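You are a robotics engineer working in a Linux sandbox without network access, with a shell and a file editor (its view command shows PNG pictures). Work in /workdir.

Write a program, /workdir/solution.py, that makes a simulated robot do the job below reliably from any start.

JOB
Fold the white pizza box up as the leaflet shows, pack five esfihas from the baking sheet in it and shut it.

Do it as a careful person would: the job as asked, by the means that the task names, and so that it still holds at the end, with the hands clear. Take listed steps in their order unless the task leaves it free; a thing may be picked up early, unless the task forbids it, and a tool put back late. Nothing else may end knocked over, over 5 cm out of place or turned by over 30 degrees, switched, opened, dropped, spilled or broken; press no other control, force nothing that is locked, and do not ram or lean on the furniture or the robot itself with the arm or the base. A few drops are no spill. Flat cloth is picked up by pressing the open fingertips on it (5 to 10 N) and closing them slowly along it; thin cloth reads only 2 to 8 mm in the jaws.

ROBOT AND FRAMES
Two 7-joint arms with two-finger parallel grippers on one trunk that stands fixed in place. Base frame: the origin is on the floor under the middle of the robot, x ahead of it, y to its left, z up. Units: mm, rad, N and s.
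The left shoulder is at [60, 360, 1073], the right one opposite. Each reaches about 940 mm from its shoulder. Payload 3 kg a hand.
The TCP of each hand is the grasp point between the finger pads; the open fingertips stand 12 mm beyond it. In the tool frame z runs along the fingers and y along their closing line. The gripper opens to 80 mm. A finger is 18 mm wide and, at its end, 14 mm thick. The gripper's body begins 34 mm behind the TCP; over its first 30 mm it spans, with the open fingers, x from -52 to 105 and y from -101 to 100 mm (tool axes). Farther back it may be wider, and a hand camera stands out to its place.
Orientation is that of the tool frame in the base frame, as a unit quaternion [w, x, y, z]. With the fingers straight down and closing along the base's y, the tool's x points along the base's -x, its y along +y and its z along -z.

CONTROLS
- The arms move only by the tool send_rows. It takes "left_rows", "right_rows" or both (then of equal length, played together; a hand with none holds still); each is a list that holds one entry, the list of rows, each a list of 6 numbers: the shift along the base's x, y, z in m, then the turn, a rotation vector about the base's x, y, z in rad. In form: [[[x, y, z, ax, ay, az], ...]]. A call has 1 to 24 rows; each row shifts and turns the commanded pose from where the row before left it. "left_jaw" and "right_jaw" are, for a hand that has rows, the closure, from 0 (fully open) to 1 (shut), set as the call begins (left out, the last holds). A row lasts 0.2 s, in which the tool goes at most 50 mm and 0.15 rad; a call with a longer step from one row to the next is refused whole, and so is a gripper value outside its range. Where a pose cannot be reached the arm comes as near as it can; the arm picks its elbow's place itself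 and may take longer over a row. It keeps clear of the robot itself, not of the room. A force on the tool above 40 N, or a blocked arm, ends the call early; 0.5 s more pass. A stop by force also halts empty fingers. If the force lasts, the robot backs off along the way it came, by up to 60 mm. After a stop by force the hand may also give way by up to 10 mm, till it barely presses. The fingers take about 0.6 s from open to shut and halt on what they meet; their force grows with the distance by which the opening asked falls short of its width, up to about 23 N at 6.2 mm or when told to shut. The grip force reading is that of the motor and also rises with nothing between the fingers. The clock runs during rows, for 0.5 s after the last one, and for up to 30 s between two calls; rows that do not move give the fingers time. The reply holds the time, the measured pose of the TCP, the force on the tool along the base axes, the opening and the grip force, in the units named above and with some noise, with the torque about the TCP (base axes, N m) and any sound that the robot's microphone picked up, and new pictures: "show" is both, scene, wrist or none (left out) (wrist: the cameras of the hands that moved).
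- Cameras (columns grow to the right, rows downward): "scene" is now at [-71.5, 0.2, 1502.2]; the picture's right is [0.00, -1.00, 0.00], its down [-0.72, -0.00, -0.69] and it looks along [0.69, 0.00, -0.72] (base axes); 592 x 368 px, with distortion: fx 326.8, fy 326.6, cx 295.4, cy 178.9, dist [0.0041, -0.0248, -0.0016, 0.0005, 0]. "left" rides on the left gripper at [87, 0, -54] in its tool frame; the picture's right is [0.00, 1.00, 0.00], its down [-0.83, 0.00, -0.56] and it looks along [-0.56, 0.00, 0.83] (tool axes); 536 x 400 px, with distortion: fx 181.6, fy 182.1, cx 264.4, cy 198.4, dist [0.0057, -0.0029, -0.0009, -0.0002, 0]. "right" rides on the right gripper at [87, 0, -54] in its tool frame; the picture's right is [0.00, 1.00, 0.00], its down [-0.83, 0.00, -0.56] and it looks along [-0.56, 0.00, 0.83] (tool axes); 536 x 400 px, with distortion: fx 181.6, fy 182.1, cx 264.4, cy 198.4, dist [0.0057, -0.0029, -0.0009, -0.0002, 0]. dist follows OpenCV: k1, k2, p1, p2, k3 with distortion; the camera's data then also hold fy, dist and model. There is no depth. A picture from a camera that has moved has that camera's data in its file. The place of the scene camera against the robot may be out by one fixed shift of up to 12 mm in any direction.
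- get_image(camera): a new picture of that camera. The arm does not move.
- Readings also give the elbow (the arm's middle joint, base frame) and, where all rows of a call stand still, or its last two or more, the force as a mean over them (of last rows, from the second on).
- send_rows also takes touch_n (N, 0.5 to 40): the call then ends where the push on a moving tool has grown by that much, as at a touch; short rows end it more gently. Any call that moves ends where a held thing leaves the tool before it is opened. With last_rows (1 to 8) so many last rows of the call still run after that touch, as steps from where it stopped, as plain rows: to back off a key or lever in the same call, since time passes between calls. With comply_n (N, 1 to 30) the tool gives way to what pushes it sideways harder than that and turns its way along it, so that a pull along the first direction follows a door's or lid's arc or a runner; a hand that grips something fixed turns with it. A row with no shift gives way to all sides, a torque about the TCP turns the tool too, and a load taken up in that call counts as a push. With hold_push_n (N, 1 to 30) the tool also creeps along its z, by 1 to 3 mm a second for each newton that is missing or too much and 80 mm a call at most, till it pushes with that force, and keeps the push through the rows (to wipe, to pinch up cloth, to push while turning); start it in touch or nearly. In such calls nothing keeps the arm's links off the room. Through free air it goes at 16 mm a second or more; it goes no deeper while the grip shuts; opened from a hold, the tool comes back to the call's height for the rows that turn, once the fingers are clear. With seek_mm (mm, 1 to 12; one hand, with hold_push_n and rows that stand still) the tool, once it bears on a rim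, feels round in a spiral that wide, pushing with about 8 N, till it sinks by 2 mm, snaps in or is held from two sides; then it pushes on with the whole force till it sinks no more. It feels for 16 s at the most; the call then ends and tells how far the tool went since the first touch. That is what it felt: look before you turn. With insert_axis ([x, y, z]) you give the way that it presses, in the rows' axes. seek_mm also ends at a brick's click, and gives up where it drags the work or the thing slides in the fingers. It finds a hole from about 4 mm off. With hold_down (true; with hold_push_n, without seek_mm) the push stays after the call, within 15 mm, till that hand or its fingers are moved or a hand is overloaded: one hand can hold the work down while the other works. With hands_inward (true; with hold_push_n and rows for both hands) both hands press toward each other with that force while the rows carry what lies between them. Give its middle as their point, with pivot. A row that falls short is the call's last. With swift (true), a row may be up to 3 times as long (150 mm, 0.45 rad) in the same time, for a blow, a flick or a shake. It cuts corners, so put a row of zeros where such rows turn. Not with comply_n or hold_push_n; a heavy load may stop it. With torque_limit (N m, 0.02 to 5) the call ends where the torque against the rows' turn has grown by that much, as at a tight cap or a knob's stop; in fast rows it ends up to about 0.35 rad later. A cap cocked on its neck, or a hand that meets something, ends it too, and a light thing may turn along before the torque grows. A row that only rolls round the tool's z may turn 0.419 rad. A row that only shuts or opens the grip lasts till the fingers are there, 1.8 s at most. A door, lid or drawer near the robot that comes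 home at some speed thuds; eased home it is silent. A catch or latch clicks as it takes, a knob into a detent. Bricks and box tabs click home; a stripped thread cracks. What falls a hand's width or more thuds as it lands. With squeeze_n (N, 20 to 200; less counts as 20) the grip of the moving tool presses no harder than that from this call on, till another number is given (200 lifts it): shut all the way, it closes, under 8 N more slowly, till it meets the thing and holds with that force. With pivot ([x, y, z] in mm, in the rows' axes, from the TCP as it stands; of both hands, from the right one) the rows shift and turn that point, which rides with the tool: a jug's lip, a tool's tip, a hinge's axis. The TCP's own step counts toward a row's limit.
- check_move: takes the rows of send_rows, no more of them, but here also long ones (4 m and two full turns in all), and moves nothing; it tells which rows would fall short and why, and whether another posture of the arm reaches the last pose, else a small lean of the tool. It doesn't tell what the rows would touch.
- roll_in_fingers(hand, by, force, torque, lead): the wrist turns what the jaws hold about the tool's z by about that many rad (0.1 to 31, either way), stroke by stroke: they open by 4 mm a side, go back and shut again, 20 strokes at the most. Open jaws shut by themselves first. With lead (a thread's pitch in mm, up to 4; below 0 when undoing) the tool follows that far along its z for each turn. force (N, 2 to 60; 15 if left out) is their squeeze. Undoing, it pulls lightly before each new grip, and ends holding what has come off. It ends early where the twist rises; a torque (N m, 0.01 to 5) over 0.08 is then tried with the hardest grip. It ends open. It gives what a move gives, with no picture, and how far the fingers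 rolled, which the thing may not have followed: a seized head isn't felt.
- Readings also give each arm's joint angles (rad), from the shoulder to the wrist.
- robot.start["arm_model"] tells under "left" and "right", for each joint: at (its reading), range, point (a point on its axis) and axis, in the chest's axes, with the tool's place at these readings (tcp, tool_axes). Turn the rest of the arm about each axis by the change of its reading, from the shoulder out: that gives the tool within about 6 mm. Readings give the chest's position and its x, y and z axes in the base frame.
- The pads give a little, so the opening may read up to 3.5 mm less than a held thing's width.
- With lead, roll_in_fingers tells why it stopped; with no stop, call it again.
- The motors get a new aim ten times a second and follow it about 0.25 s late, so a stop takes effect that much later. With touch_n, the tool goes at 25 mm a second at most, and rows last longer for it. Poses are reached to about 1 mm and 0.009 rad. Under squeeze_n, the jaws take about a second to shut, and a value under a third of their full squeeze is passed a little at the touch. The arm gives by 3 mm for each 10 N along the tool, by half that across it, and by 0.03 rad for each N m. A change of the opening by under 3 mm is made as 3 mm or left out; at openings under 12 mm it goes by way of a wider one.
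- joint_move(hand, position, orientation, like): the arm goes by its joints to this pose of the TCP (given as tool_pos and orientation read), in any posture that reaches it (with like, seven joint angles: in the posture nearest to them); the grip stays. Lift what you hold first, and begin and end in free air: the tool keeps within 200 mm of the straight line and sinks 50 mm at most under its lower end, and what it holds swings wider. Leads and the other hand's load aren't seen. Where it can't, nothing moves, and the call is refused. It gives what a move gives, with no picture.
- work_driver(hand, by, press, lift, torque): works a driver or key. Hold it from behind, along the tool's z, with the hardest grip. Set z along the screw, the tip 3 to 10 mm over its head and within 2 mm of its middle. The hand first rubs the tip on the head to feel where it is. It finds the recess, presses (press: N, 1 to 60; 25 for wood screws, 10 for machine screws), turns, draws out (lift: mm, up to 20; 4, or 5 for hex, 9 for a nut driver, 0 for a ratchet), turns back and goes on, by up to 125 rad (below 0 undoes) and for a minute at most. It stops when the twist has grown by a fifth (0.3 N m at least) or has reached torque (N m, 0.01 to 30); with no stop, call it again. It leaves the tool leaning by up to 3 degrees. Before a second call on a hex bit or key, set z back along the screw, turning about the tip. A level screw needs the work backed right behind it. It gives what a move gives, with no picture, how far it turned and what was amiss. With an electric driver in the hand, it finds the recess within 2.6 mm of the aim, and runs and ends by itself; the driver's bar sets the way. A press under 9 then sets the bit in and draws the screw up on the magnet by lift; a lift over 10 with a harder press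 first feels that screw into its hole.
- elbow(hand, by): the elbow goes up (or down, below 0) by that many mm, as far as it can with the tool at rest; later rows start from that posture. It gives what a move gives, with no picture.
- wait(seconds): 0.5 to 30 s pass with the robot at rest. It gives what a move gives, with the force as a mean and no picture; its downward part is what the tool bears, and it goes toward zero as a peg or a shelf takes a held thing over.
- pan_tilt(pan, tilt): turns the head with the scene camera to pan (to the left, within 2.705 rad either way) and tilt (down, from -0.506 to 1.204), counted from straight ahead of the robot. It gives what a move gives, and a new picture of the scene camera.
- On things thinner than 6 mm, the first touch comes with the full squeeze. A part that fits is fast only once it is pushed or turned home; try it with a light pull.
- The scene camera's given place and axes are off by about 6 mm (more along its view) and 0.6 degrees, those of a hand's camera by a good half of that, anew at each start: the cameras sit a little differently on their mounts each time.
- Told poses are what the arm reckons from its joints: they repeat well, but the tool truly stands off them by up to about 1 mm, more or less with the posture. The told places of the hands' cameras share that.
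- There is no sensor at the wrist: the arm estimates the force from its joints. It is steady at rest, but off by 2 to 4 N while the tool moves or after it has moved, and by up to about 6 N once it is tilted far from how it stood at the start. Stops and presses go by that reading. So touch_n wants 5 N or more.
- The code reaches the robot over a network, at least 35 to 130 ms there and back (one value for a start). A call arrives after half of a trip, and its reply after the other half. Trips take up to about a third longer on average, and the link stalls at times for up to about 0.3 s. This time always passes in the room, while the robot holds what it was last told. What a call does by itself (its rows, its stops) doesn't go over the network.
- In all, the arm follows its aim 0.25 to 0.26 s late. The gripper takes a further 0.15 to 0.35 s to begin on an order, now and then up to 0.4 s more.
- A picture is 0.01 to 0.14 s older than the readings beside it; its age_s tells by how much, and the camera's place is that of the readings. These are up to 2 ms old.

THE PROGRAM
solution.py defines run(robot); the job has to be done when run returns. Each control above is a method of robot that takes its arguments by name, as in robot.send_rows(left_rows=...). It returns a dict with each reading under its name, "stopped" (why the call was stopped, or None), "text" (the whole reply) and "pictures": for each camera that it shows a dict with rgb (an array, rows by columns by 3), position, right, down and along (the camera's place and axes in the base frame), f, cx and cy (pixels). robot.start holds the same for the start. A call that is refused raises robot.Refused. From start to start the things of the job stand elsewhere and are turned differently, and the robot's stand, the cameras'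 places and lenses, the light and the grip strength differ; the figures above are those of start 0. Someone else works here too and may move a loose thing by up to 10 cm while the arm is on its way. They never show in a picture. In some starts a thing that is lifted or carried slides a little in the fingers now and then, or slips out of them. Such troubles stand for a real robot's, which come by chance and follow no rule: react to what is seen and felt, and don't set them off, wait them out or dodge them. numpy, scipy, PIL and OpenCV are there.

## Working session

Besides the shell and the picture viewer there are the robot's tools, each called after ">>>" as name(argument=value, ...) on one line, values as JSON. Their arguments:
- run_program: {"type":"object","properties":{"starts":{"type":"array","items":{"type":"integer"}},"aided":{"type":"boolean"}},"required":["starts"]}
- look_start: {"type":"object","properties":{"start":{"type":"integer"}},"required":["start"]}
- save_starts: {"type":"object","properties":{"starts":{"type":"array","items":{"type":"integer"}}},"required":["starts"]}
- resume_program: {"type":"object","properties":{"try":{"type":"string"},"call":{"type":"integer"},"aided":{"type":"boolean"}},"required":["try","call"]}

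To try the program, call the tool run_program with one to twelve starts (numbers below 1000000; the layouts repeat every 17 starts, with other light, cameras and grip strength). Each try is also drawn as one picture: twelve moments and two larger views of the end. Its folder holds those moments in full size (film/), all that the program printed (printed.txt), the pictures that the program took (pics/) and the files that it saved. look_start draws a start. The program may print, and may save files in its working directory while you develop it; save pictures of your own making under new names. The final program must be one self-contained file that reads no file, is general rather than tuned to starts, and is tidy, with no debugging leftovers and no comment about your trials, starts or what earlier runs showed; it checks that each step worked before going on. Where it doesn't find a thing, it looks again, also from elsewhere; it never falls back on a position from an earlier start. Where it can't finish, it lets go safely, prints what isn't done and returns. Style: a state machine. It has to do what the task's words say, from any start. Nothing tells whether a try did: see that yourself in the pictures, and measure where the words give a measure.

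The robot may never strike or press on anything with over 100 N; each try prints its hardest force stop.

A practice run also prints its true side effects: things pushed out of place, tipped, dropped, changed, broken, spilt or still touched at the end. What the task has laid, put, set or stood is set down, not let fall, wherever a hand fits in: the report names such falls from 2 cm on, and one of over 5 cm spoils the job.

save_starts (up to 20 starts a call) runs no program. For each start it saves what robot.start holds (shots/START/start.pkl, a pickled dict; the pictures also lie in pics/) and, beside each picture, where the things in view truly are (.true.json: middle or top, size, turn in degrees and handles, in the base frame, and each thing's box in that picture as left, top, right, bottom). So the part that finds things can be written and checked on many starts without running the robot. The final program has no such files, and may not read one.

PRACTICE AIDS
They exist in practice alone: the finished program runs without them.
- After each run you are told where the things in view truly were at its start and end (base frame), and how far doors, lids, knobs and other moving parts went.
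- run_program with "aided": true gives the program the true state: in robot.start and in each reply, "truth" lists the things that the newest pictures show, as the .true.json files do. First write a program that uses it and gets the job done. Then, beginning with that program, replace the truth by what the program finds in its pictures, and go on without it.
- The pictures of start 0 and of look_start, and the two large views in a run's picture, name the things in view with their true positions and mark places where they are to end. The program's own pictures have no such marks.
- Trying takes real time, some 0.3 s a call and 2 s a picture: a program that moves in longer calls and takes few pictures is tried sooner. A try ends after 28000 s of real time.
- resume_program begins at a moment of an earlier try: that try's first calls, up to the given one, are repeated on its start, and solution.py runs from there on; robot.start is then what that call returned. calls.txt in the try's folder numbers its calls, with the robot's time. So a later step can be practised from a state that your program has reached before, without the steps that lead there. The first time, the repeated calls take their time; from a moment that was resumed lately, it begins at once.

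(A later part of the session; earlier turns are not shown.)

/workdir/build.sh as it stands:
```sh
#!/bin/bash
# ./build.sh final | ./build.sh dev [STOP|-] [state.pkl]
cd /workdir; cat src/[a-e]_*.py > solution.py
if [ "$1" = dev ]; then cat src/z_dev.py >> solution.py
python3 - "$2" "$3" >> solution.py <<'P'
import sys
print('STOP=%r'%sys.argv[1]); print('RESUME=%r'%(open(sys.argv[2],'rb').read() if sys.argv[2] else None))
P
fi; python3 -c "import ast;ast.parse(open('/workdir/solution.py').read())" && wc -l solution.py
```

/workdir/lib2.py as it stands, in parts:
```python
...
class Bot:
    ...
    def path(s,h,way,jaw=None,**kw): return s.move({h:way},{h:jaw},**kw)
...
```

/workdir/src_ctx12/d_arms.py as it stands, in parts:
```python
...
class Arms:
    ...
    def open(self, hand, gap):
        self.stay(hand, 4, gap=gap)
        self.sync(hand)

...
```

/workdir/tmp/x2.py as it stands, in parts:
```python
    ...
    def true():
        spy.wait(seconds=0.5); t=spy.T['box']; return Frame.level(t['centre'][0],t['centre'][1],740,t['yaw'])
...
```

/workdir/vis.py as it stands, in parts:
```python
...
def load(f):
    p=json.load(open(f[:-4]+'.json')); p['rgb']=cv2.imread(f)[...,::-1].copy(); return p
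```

```bash
cd /workdir && ls runs/089_start1038/ && ls runs/089_start1038/pics | grep png | tr '\n' ' ' && cat mont.py && cat tmp/rv.py | head -40; sed -n 1,106p src/z_dev.py
```

```text
calls.txt
film
film.png
pics
printed.txt
solution.py
000_left.png 000_right.png 000_scene.png 002_scene.png 003_left.png 004_right.png 007_left.png 008_right.png 056_left.png 057_right.png 061_left.png 062_right.png 064_left.png 065_right.png 066_scene.png 069_left.png 070_right.png 079_left.png 080_right.png 082_left.png 083_right.png 092_left.png 104_left.png 105_scene.png 108_left.png 117_left.png 118_scene.png 121_left.png 124_left.png 137_left.png 148_left.png 159_right.png 167_right.png 180_right.png 193_right.png 221_right.png 234_left.png 247_left.png 253_left.png 263_left.png 269_left.png 270_scene.png 279_left.png 280_scene.png 285_left.png 286_right.png 295_left.png 296_scene.png 305_left.png 306_scene.png 312_left.png 318_left.png 319_right.png 328_left.png 329_scene.png 336_left.png 337_right.png 346_left.png 352_left.png 353_right.png 361_left.png 362_scene.png 368_left.png 369_right.png 377_left.png 386_left.png 387_right.png import sys,cv2,numpy as np
# usage: mont.py out cols scale files...
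out,cols,sc=sys.argv[1],int(sys.argv[2]),float(sys.argv[3])
ims=[]
for f in sys.argv[4:]:
    im=cv2.imread(f)
    im=cv2.resize(im,None,fx=sc,fy=sc,interpolation=cv2.INTER_CUBIC if sc>1 else cv2.INTER_AREA)
    cv2.putText(im,f.split('/')[-1][:-4],(4,14),cv2.FONT_HERSHEY_SIMPLEX,0.5,(0,255,255),1)
    ims.append(im)
H=max(i.shape[0] for i in ims);W=max(i.shape[1] for i in ims)
ims=[cv2.copyMakeBorder(i,0,H-i.shape[0],0,W-i.shape[1],cv2.BORDER_CONSTANT) for i in ims]
while len(ims)%cols: ims.append(np.zeros_like(ims[0]))
cv2.imwrite(out,np.vstack([np.hstack(ims[i:i+cols]) for i in range(0,len(ims),cols)]))
import sys; sys.path.insert(0,'/workdir')
from tv import *
exec(''.join(open(f'/workdir/src/{n}.py').read() for n in('d_arms','e_job')))
CAM=Frame((87,0,-54),np.array([[0,1,0],[-0.83,0,-0.56],[-0.56,0,0.83]]).T/np.array([1,np.hypot(.83,.56),np.hypot(.83,.56)]))
def tool_of(p):
    A=np.array([p['right'],p['down'],p['along']]).T@CAM.axes.T
    return Frame(vec(*p['position'])-A@CAM.origin,A)
def rview(run,name,m=None,gap=80):
    p=json.load(open(f'{run}/pics/{name}.json')); c=name.split('_')[1]; balls=[]
    if c!='scene':
        f=tool_of(p); g=gap/2
        rods=[(f.world((0,s*(g+7),3)),f.world((0,s*(g+14),-34)),15) for s in(1,-1)]+[(f.world((0,-80,-66)),f.world((0,80,-66)),46)]
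        for a,b,rad in rods: balls+=[(q,rad) for q in np.linspace(a,b,int(np.linalg.norm(b-a)/rad*1.5)+2)]
    return View(c,{**p,'rgb':cv2.imread(f'{run}/pics/{name}.png')[...,::-1]},m if m is not None else Counter(),balls)
def draw_sheet(im,v,sheet,col,k=2):
    P=sheet.world(edge_points(rectangle(*SHEET_HALF),6)[0])+8*Z
    for p in v.project(P): cv2.circle(im,tuple(np.rint((p+.5)*k-.5).astype(int).tolist()),1,col,-1)
def big(v,k=2): return cv2.resize(v.rgb[...,::-1],None,fx=k,fy=k,interpolation=cv2.INTER_CUBIC).copy()

# ======== development harness ========
import pickle,time,traceback
np.set_printoptions(precision=1,suppress=True,linewidth=200)
TN={'left side':'near side','right side':'far side','left front ear':'near front ear','right front ear':'far front ear','left back ear':'near back ear','right back ear':'far back ear','left lid wing':'near wing','right lid wing':'far wing','lid flap':'flap'}
SH={'near side':'NS','far side':'FS','near front ear':'NFE','far front ear':'FFE','near back ear':'NBE','far back ear':'FBE','front wall':'FW','wall top':'WT','inner wall':'IW','back wall':'BW','lid':'LID','near wing':'NW','far wing':'FWg','flap':'FL'}
class Spy:
    def __init__(s,robot):
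        s.robot=robot; s.Refused=robot.Refused; s.n=0; s.T={}; s.fresh=set(); s.last={}; s.f=open('log.txt','w'); s.E=[]; s.job=None; s.sets=0
        s.start=dict(robot.start); s.truth(s.start)
        if RESUME: s.start.update(s.wait(seconds=0.5))
    def log(s,*a): print(*a,file=s.f); s.f.flush()
    def truth(s,r):
        if not r.get('truth'): return
        s.E=[t for t in r['truth'] if t['name']=='esfiha'] or s.E
        for t in r['truth']:
            k=t['name'].replace('white pizza box','').strip() or 'box'; k=TN.get(k,k); s.T[k]=t; s.fresh.add(k)
    def changes(s):
        o=[]
        for k,t in s.T.items():
            if 'now' in t and abs(t['now']-s.last.get(k,0))>1.5: o.append('%s=%.0f'%(SH.get(k,k),t['now'])); s.last[k]=t['now']
        for k in ('box','baking sheet'):
            if k in s.T:
                t=s.T[k]; v=vec(*t['centre'],t['yaw'],t['tilt'])
                if np.abs(v-s.last.get(k,0)).max()>1.5: o.append(k+' %d %d %d y%d t%d'%tuple(v)); s.last[k]=v
        return ' '.join(o)
    def __getattr__(s,name):
        def call(**k):
            r=getattr(s.robot,name)(**k); s.n+=name!='get_image' or 1; s.truth(r)
            if name=='joint_move': s.log(' ',s.n,'UNWIND',k['hand'],vec(*r[k['hand']+'_joint angles']),r['stopped'] or '')
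            if name=='send_rows':
                import sys
                fr=sys._getframe(); st=[]
                while fr:
                    if fr.f_locals.get('self') is s.job and fr.f_code.co_name not in('run','wrap'): st.append('%s:%d'%(fr.f_code.co_name,fr.f_lineno))
                    fr=fr.f_back
                b=s.job.frame; o=[]
                for h in (LEFT,RIGHT):
                    if h+'_rows' in k:
                        q=r[h+'_orientation']; p=Frame(r[h+'_tool_pos'],Rotation.from_quat([*q[1:],q[0]]).as_matrix())
                        o.append('%s%s F%s g%.1f/%.0f%s'%(h[0].upper(),np.rint(b.local(p.world((0,0,12)))).astype(int),np.rint(vec(*r[h+'_ft_force'])@b.axes).astype(int),r[h+'_finger_gap'],r[h+'_gripper_force'],' J%s'%vec(*r[h+'_joint angles']) if abs(r[h+'_joint angles'][4])>1.7 or abs(r[h+'_joint angles'][2])>1.0 else ''))
                s.log(' ',s.n,st[0] if st else '',*o,'|',s.changes(),*[l for l in r['text'].split('\n') if l.startswith('heard')],(r['stopped'] or '')[:110],r['text'].split('time_s')[0].strip()[:200] if 'short' in r['text'] else '')
            return r
        return call
    def dump(s,tag,views,prior,extra=None):
        pickle.dump(dict(tag=tag,views=[(v.name,{**v.picture,'rgb':cv2.imencode('.png',v.rgb)[1]},v.blockers) for v in views],mounts=dict(views[0].mounts),prior=prior,box=dict(s.job.box),T=dict(s.T),fresh=set(s.fresh),E=s.E,extra=extra),open('look_%03d.pkl'%s.n,'wb'))
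def run(robot):
    spy=Spy(robot); job=spy.job=Job(spy); first='survey'
    if RESUME:
        d=pickle.loads(RESUME); first=d.pop('state'); job.arms.mounts.update(d.pop('mounts')); job.arms.aim={h:Frame(*f) for h,f in d.pop('aim').items()}
        job.__dict__.update({k:Frame(*v[1:]) if isinstance(v,tuple) and v[:1]==('F',) else v for k,v in d.items()})
    look=job.look
    def wrap(*a,**k):
        prior=dict(job.box); spy.fresh=set(); t0=time.process_time()
        res=0
        try: res=look(*a,**k)
        except Setback:
            spy.log('LOOKFAIL'); res=None
            if not CRUTCH: raise
        finally:
            t=spy.T.get('box'); b=job.box; o=''
            if t: o='err %s'%vec(b['x']-t['centre'][0],b['y']-t['centre'][1],b['z']+1.3-t['centre'][2],wrapped(b['yaw']-t['yaw']))+('' if 'box' in spy.fresh else '(stale)')
            spy.log('LOOK',spy.n,o,'agr %.2f n%d %.0fs'%(agreement(b,job.views),len(job.views),time.process_time()-t0),*['%s %.0f/%.0f%s'%(SH[n],b[n],spy.T[n]['now'],'' if n in spy.fresh else '?') for n in CREASES if n in spy.T and (n in a or abs(b[n]-spy.T[n]['now'])>6)],spy.changes())
            spy.dump(a,job.views,prior,{**k,'locked':list(job.locked),'holder':job.holder})
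        if CRUTCH and 'box' in spy.fresh:
            if res is None or np.hypot(b['x']-t['centre'][0],b['y']-t['centre'][1])>6 or abs(wrapped(b['yaw']-t['yaw']))>3:
                spy.log('CRUTCH pose'); b.update(x=t['centre'][0],y=t['centre'][1],yaw=t['yaw']); res=np.hypot(b['x']-prior['x'],b['y']-prior['y'])
        for n in a:
            if CRUTCH and n in spy.fresh and abs(b[n]-spy.T[n]['now'])>10: spy.log('CRUTCH',n); b[n]=spy.T[n]['now']
        return res or 0
    job.look=wrap
    ce=centre_esfiha
    def ce2(v,m):
        r=ce(v,m); spy.log('   centre',r-m); return r
    globals()['centre_esfiha']=ce2
    pick=job.pick_esfiha
    def wrap2(m,o):
        r=pick(m,o); t=min(spy.E,key=lambda t:np.linalg.norm(t['centre']-r[0])); spy.log('PICK',r[0],r[1],'rough err',(m-t['centre'])[:2],'err',r[0]-t['centre']+9*Z,'squeeze',job.arms.squeeze(RIGHT)); return r
    job.pick_esfiha=wrap2
    lib=job.look_in_box
    def wrap3():
        r=lib(); spy.log('INBOX',*[job.frame.local(p)[:2] for p in r],'true',*[np.rint(job.frame.local(t['centre'])) for t in spy.E if abs(job.frame.local(t['centre'])[1])<110]); return r
    job.look_in_box=wrap3
    def stated(name,fn):
        def wrap():
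            spy.log('STATE',name,'at call',spy.n,'t=%.0f'%job.arms.readings['time_s'],'table %.1f'%job.table,'edge',None if job.edge is None else vec(job.edge.origin[0],job.edge.yaw),'sheet',None if job.sheet is None else vec(*job.sheet.origin[:2],job.sheet.yaw),'clock',time.strftime('%M:%S'))
            d={k:('F',v.origin,v.axes) if isinstance(v,Frame) else v for k,v in job.__dict__.items() if k not in('arms','views','first_look') and not callable(v)}
            pickle.dump({**d,'state':name,'mounts':dict(job.arms.mounts),'aim':{h:(f.origin,f.axes) for h,f in job.arms.aim.items()}},open('state_%03d.pkl'%spy.n,'wb'))
            if name==STOP: raise KeyboardInterrupt
            try:
                nxt=fn()
                if name=='calibrate': spy.dump('cal',job.views,dict(job.box)); spy.log('MOUNTS',*[vec(*[job.arms.mounts[c,i] for i in range(6)]) for c in('scene',LEFT,RIGHT)])
                return nxt
            except Setback as e:
                spy.log('SETBACK',name,e,'JL',vec(*job.arms.readings['left_joint angles']),'JR',vec(*job.arms.readings['right_joint angles']))
                spy.sets+=1
                if spy.sets>MAXSET: print('SETBACK',name,spy.n,str(e)[:100]); raise KeyboardInterrupt
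                raise
        return wrap
    for name in STATES: setattr(job,name,stated(name,getattr(job,name)))
    try: job.run(first)
    except (Setback,KeyboardInterrupt): pass
    except Exception: print(traceback.format_exc()[-700:])
    spy.log('END',spy.n,spy.changes())
CRUTCH=False; MAXSET=6
STATES=['regroup',*STEPS]
```

```bash
cd /workdir && P=runs/089_start1038/pics; python3 mont.py tmp/m.png 3 0.9 $P/069_left.png $P/082_left.png $P/092_left.png $P/104_left.png $P/105_scene.png $P/108_left.png $P/117_left.png $P/118_scene.png $P/121_left.png $P/124_left.png $P/137_left.png $P/148_left.png; python3 mont.py tmp/m2.png 3 0.9 $P/263_left.png $P/269_left.png $P/270_scene.png $P/279_left.png $P/280_scene.png $P/285_left.png $P/286_right.png $P/295_left.png $P/305_left.png $P/306_scene.png $P/312_left.png $P/318_left.png
```

```text
(no output)
```

View /workdir/tmp/m.png

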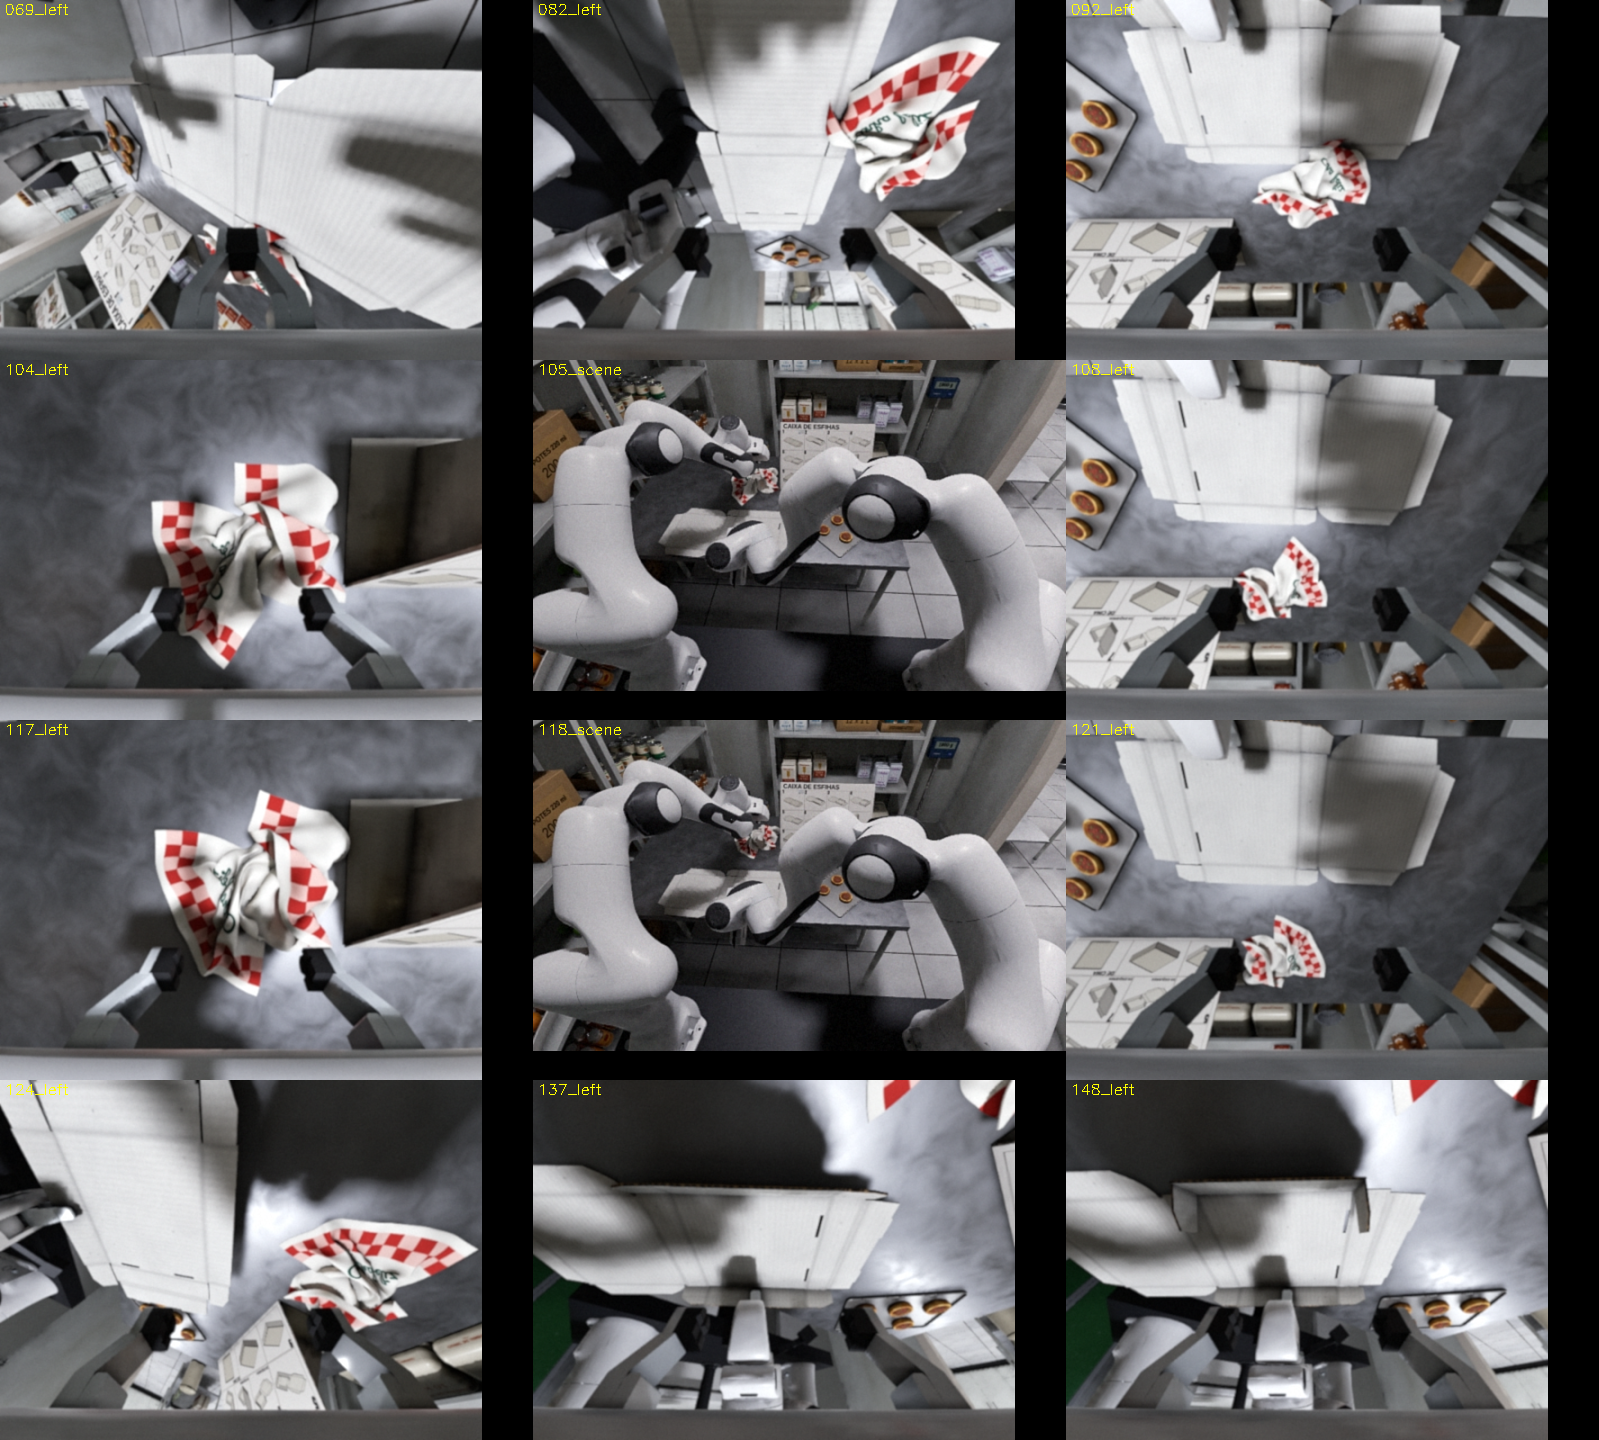

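View /workdir/tmp/m2.png

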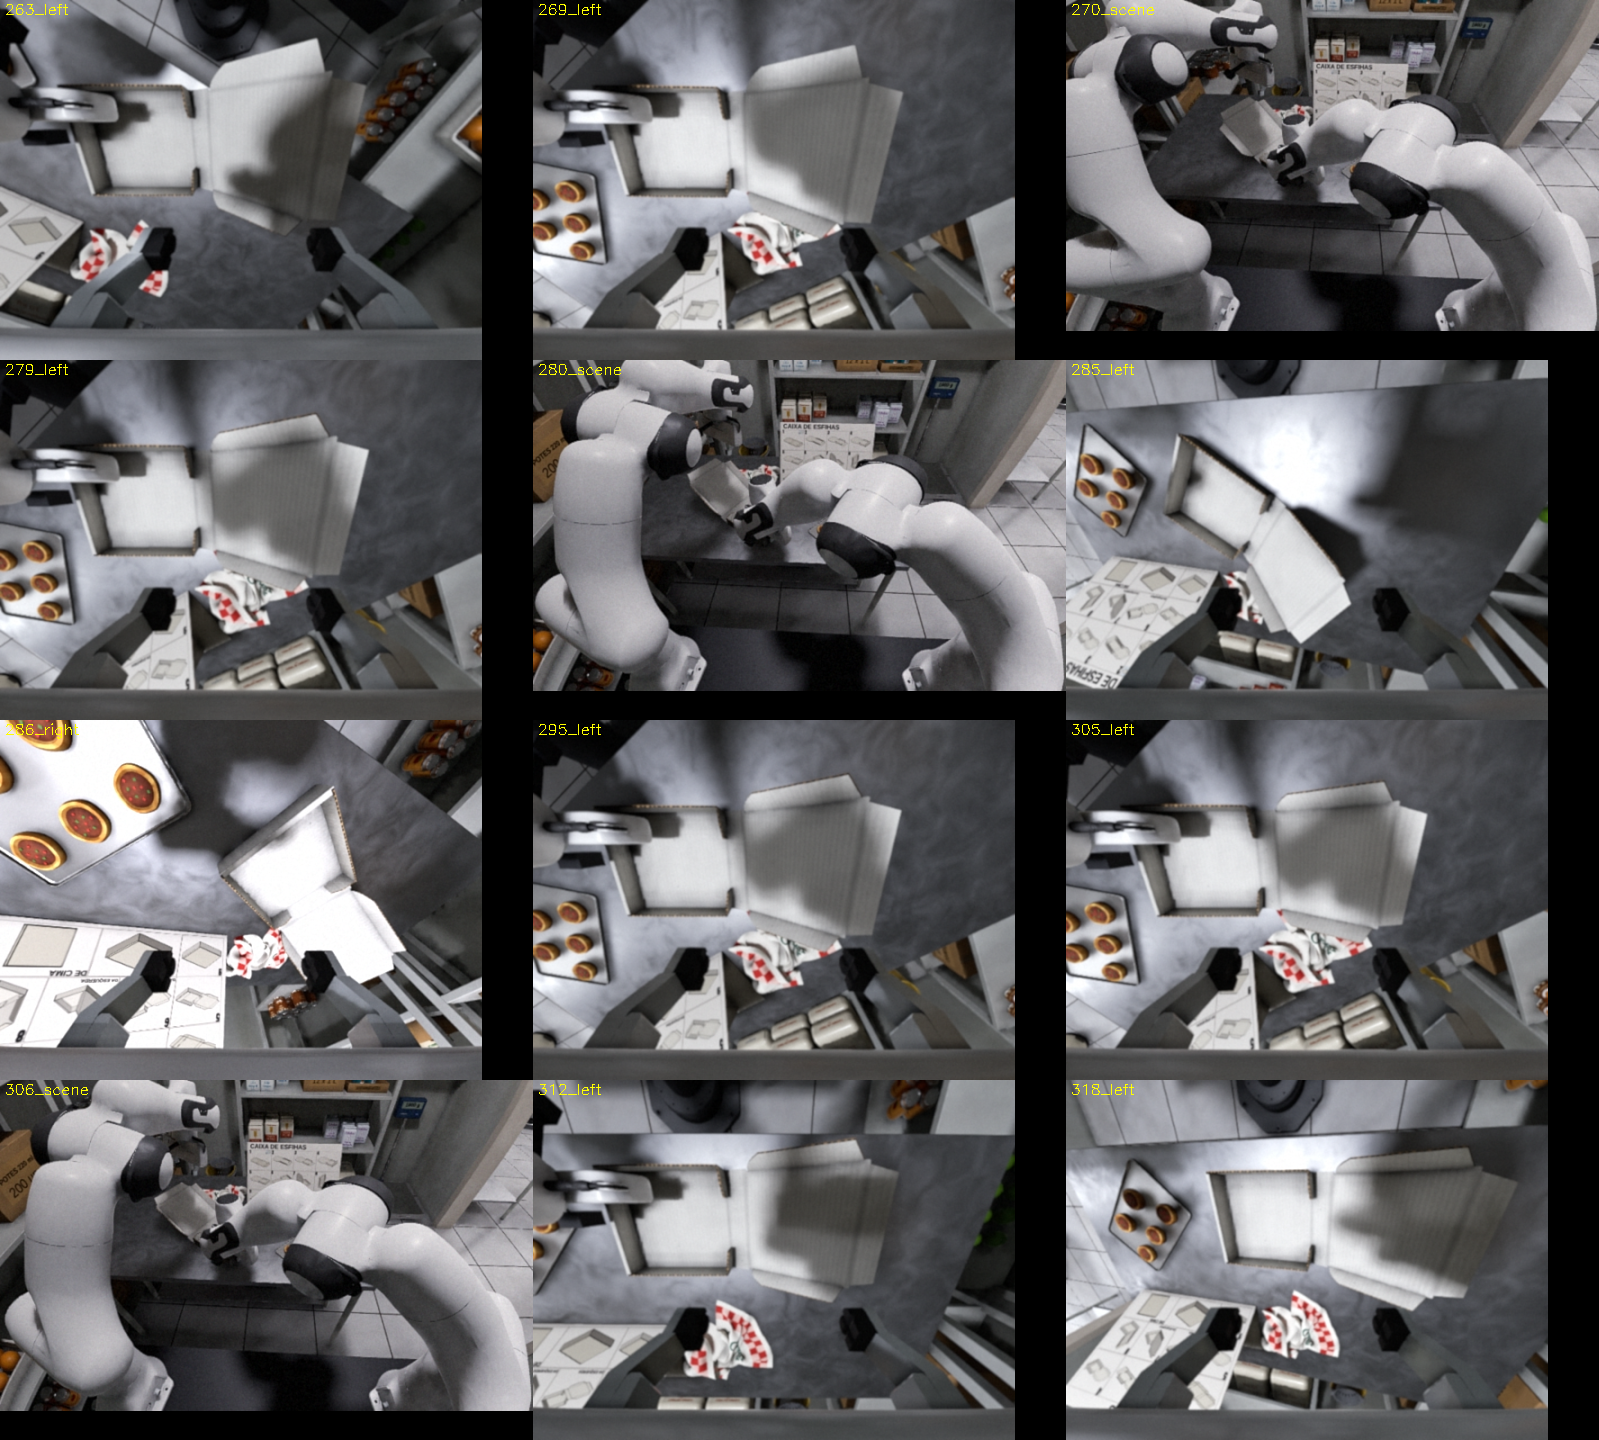

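```bash
cd /workdir && cat xp.sh && cat > tmp/x8.py <<'EOF'
import numpy as np, cv2
def run(robot):
    np.set_printoptions(precision=2,suppress=True,linewidth=200)
    r=robot.start
    print(r['text'][:900])
    r=robot.pan_tilt(pan=0.7,tilt=0.6)
    r=robot.get_image(camera='left')
    r=robot.pan_tilt(pan=1.2,tilt=0.5)
    r=robot.pan_tilt(pan=0.0,tilt=0.8)
EOF
cp tmp/x8.py solution.py
```

```text
#!/bin/bash
# experiment build: ./xp.sh file.py  (parts a-e + harness + experiment's run)
cd /workdir; cat src/[a-e]_*.py src/z_dev.py > solution.py; echo "STOP='-'; RESUME=None" >> solution.py; cat $1 >> solution.py; python3 -c "import ast;ast.parse(open('/workdir/solution.py').read())" && wc -l solution.py
```

>>> resume_program(try="089_start1038", call=274)

```text
start 1038: the program ran to its end; ended at 734 s after 4 calls; force stops 1, the hardest at 40 N; side effects: check towel was pushed out of place; esfiha box front is still touched; esfiha box inner is still touched; picture: runs/090_start1038/film.png
truly, at the start (base frame, mm): white pizza box middle [642.0, 258.0, 745.0], turned -32.0 degrees; esfiha middle [672.0, -180.0, 753.0], turned 145.0 degrees; white pizza box inside top [643.0, 259.0, 747.0], turned -32.0 degrees; esfiha middle [556.0, -63.0, 753.0], turned -135.0 degrees; esfiha middle [614.0, -122.0, 753.0], turned 5.0 degrees; esfiha middle [524.0, -150.0, 753.0], turned -65.0 degrees; esfiha middle [584.0, -211.0, 753.0], turned 75.0 degrees; white pizza box front wall middle [578.0, 153.0, 745.0], turned to -0.0 degrees (shut 90.0, open 0.0); white pizza box wall top middle [566.0, 133.0, 745.0], turned to -0.0 degrees (shut 90.0, open 0.0); white pizza box inner wall middle [553.0, 113.0, 745.0], turned to -0.0 degrees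 (shut 90.0, open 0.0); white pizza box left side middle [543.0, 319.0, 742.0], turned to 0.1 degrees (shut 90.0, open 0.0); white pizza box right side middle [742.0, 196.0, 748.0], turned to -0.0 degrees (shut 90.0, open 0.0); white pizza box left front ear middle [478.0, 213.0, 742.0], turned to 0.2 degrees (shut 90.0, open 0.0); white pizza box right front ear middle [677.0, 91.0, 748.0], turned to -0.0 degrees (shut 90.0, open 0.0); baking sheet middle [584.0, -151.0, 745.0], turned -135.0 degrees; white pizza box back wall middle [706.0, 362.0, 746.0], turned to 0.0 degrees (shut 90.0, open 0.0)
truly, at the end (base frame, mm): white pizza box middle [563.0, 201.0, 742.0], turned 0.0 degrees; esfiha middle [671.0, -180.0, 753.0], turned 145.0 degrees; white pizza box inside top [563.0, 203.0, 743.0], turned 0.0 degrees; esfiha middle [556.0, -64.0, 753.0], turned -135.0 degrees; esfiha middle [614.0, -122.0, 753.0], turned 5.0 degrees; esfiha middle [584.0, -212.0, 753.0], turned 75.0 degrees; white pizza box left front ear middle [492.0, 103.0, 763.0], turned to 89.5 degrees (shut 90.0, open 0.0); white pizza box inner wall middle [563.0, 106.0, 763.0], turned to 99.1 degrees (shut 90.0, open 0.0); white pizza box front wall middle [563.0, 100.0, 762.0], turned to 89.5 degrees (shut 90.0, open 0.0); white pizza box wall top middle [563.0, 103.0, 783.0], turned to 81.5 degrees (shut 90.0, open 0.0); white pizza box lid flap middle [561.0, 529.0, 849.0], turned to 1.1 degrees (shut 90.0, open 0.0); white pizza box left side middle [466.0, 201.0, 762.0], turned to 88.5 degrees (shut 90.0, open 0.0); white pizza box right side middle [660.0, 202.0, 762.0], turned to 88.4 degrees (shut 90.0, open 0.0); white pizza box left back ear middle [488.0, 301.0, 762.0], turned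 to 85.2 degrees (shut 90.0, open 0.0); white pizza box lid middle [561.0, 428.0, 799.0], turned to 6.6 degrees (shut 90.0, open 0.0); white pizza box left lid wing middle [461.0, 424.0, 812.0], turned to 57.3 degrees (shut 90.0, open 0.0)
truly, parts that move: white pizza box front wall turns from 90 (shut) to 0 (open) degrees: -0 at the start, -0 to 91.6 on the way, 89.5 at the end; white pizza box wall top turns from 90 (shut) to 0 (open) degrees: -0 at the start, -0 to 98.4 on the way, 81.5 at the end; white pizza box inner wall turns from 90 (shut) to 0 (open) degrees: -0 at the start, -0 to 107.7 on the way, 99.1 at the end; white pizza box left side turns from 90 (shut) to 0 (open) degrees: 0.1 at the start, 0.1 to 139.4 on the way, 88.5 at the end; white pizza box right side turns from 90 (shut) to 0 (open) degrees: -0 at the start, -0 to 115.6 on the way, 88.4 at the end; white pizza box left front ear turns from 90 (shut) to 0 (open) degrees: 0.2 at the start, -6 to 167.7 on the way, 89.5 at the end; white pizza box right front ear turns from 90 (shut) to 0 (open) degrees: -0 at the start, -0 to 160.2 on the way, 89.5 at the end; white pizza box back wall turns from 90 (shut) to 0 (open) degrees: 0 at the start, -2.8 to 90.6 on the way, 29.7 at the end
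time_s: 728.8
left_tool_pos: [558.3, 604.3, 890.8]
left_orientation: [0.006, -0.004, 0.843, -0.537]
left_ft_force: [-1.4, -2.9, -2.1]
left_torque: [-0.29, -0.29, 0.31]
left_finger_gap: 79.6
left_gripper_force: 0.1
left_joint angles: [-0.293, 0.813, -0.559, 1.6, 1.037, 1.909, -1.145]
left_elbow: [313.1, 481.9, 1239.0]
right_tool_pos: [504.3, 101.9, 765.6]
right_orientation: [0.002, -0.002, 1.0, 0.002]
right_ft_force: [-2.0, 1.2, -2.2]
right_torque: [-0.18, -0.25, 0.03]
right_finger_gap: 9.2
right_gripper_force: 25.4
right_joint angles: [1.058, 0.768, -0.258, 1.817, 0.321, 0.593, 0.599]
right_elbow: [214.1, -128.9, 1244.9]
left joints allow a turn about the tool's z of: [2.618, -3.316]
the left wrist leant on something, up to 43 N
chest position: [-0.0, -0.2, 1073.0]
chest axes: [[1.0, 0.0, 0.0001], [0.0, 1.0, 0.0003], [-0.0001, -0.0003, 1.0]]
head pan, tilt: [0.052, 0.833]
stops so far: 1
```

```bash
cd /workdir && ./build.sh final; ls runs/090_start1038/pics runs/090_start1038/film; P=runs/090_start1038/pics; python3 mont.py tmp/m.png 2 1.3 $(ls $P/*.png | tail -5) $(ls runs/090_start1038/film/*.png | tail -1)
```

```text
1893 solution.py
runs/090_start1038/film:
00_0s.png
01_56s.png
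02_78s.png
03_105s.png
04_148s.png
05_212s.png
06_270s.png
07_340s.png
08_422s.png
09_554s.png
10_698s.png
11_734s.png

runs/090_start1038/pics:
318_scene.json
318_scene.png
319_left.json
319_left.png
320_scene.json
320_scene.png
321_scene.json
321_scene.png
```

View /workdir/tmp/m.png

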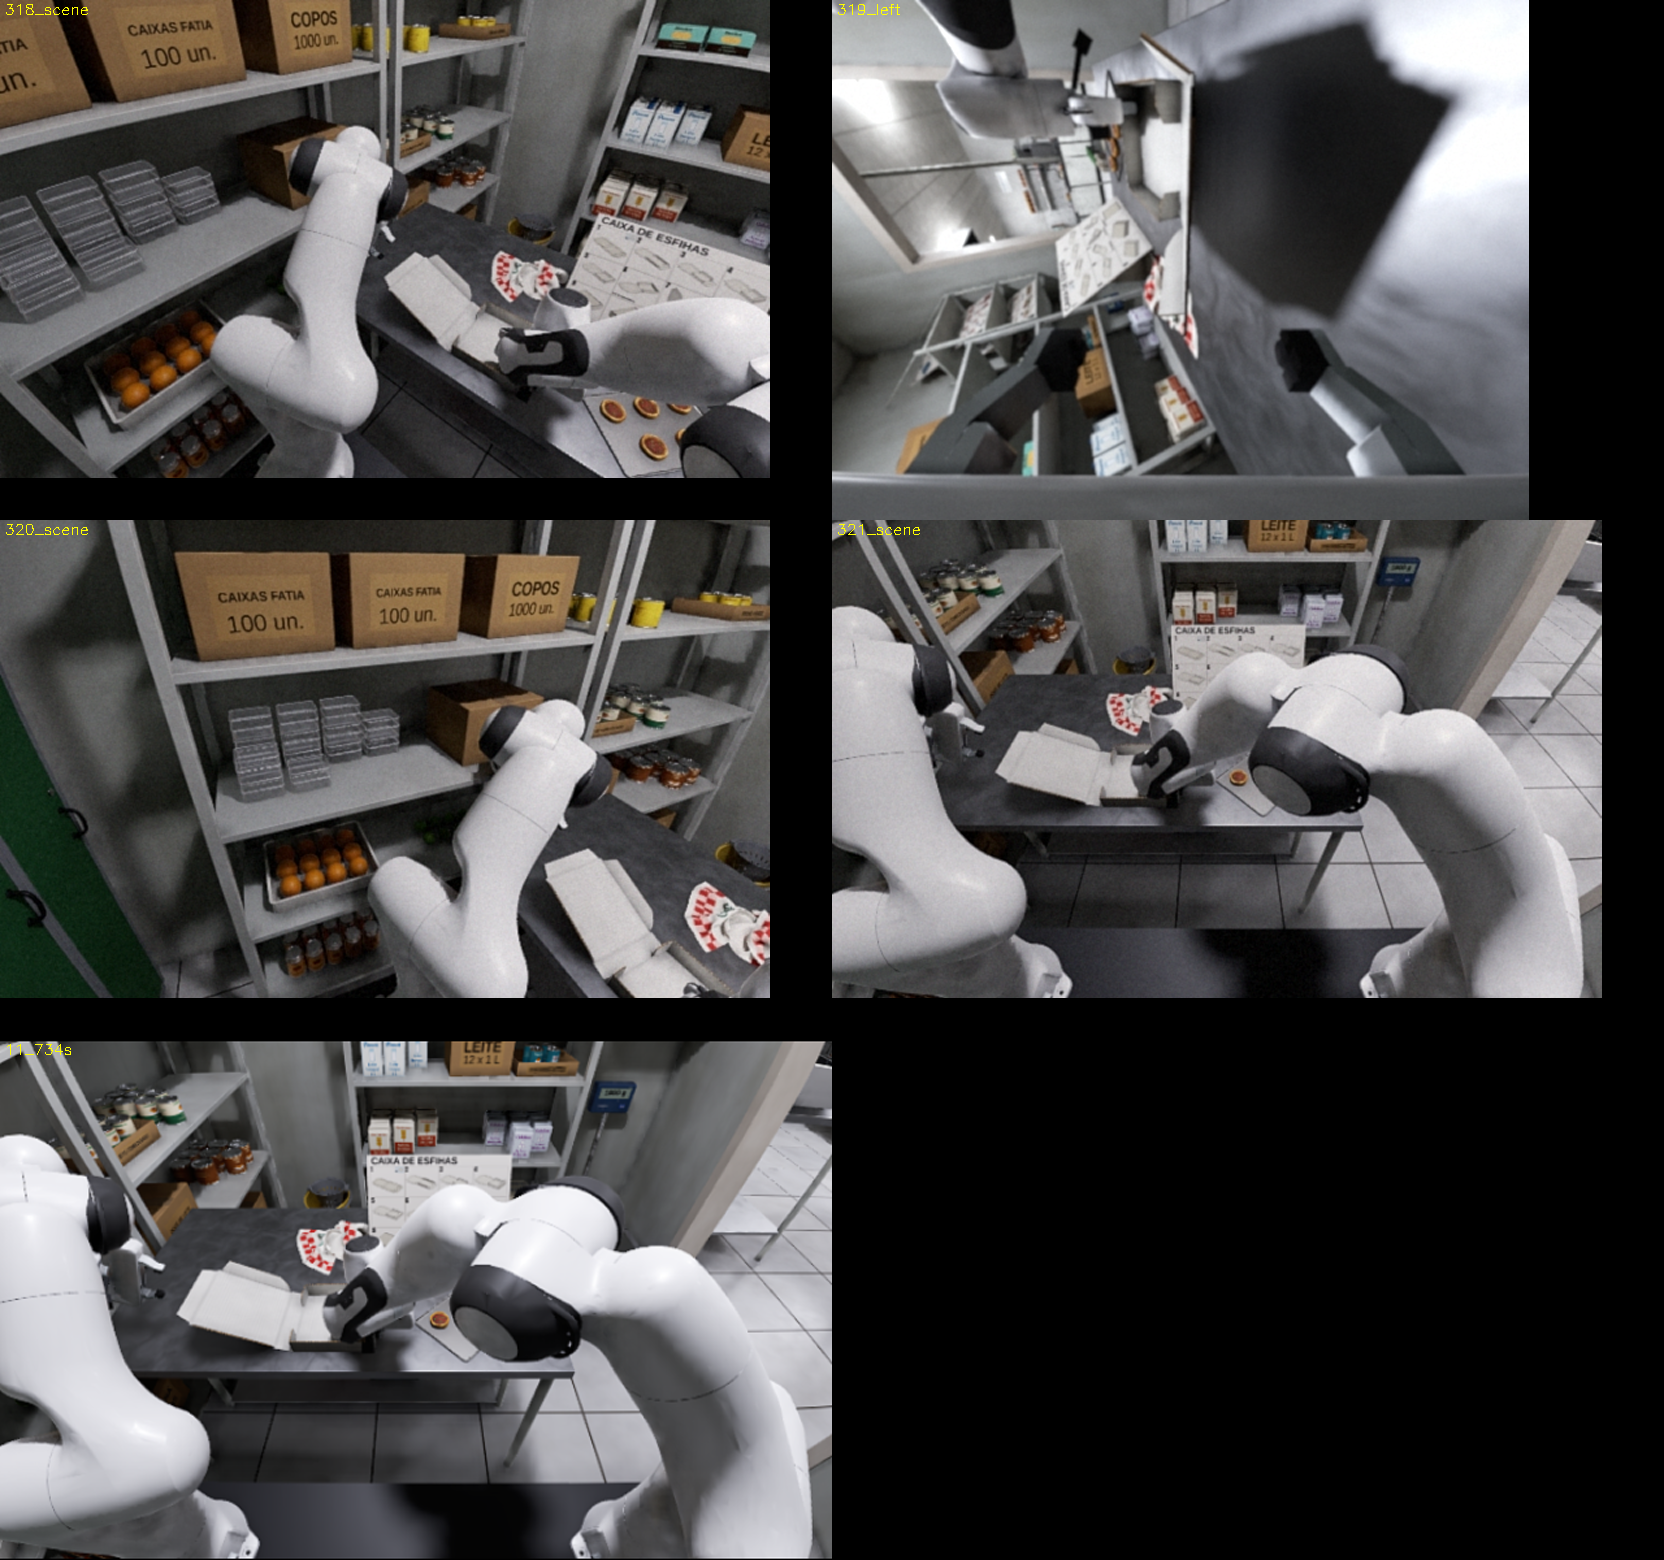

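```bash
cd /workdir && ls shots | tr '\n' ' '; echo; python3 - <<'EOF'
import json,glob,re,os
rows={}
for d in glob.glob('shots/*'):
    try: s=int(os.path.basename(d))
    except: continue
    for f in glob.glob(d+'/pics/*.true.json'):
        T=json.load(open(f))
        T=T if isinstance(T,list) else T.get('things',T)
        for t in T:
            if 'towel' in t['name'] or 'leaflet' in t['name']:
                rows.setdefault(s%17,{})[t['name'][:7]]=[round(v) for v in t.get('centre',t.get('middle'))]
for k in sorted(rows): print(k,rows[k])
EOF
grep -l "leant" runs/*/log.txt runs/*/printed.txt 2>/dev/null | head; ls -d runs/0[67]* | tail -40 | tr '\n' ' '
```

```text
0 1 10 11 12 13 137 14 15 16 2 3 4 5 6 7 8 9 
15 {'leaflet': [869, -94, 873]}
runs/090_start1038/printed.txt
runs/072_start1 runs/072_start3 runs/072_start8 runs/073_start1 runs/073_start3 runs/074_start13 runs/074_start8 runs/075_start102 runs/075_start103 runs/075_start105 runs/075_start106 runs/075_start107 runs/075_start109 runs/075_start110 runs/075_start115 runs/076_start103 runs/076_start104 runs/076_start109 runs/076_start115 runs/077_start103 runs/077_start104 runs/077_start105 runs/077_start106 runs/077_start107 runs/077_start108 runs/077_start109 runs/077_start111 runs/077_start113 runs/077_start116 runs/077_start117 runs/077_start120 runs/079_start103 runs/079_start104 runs/079_start105 runs/079_start106 runs/079_start109 runs/079_start112 runs/079_start117 runs/079_start120 runs/079_start137 
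```

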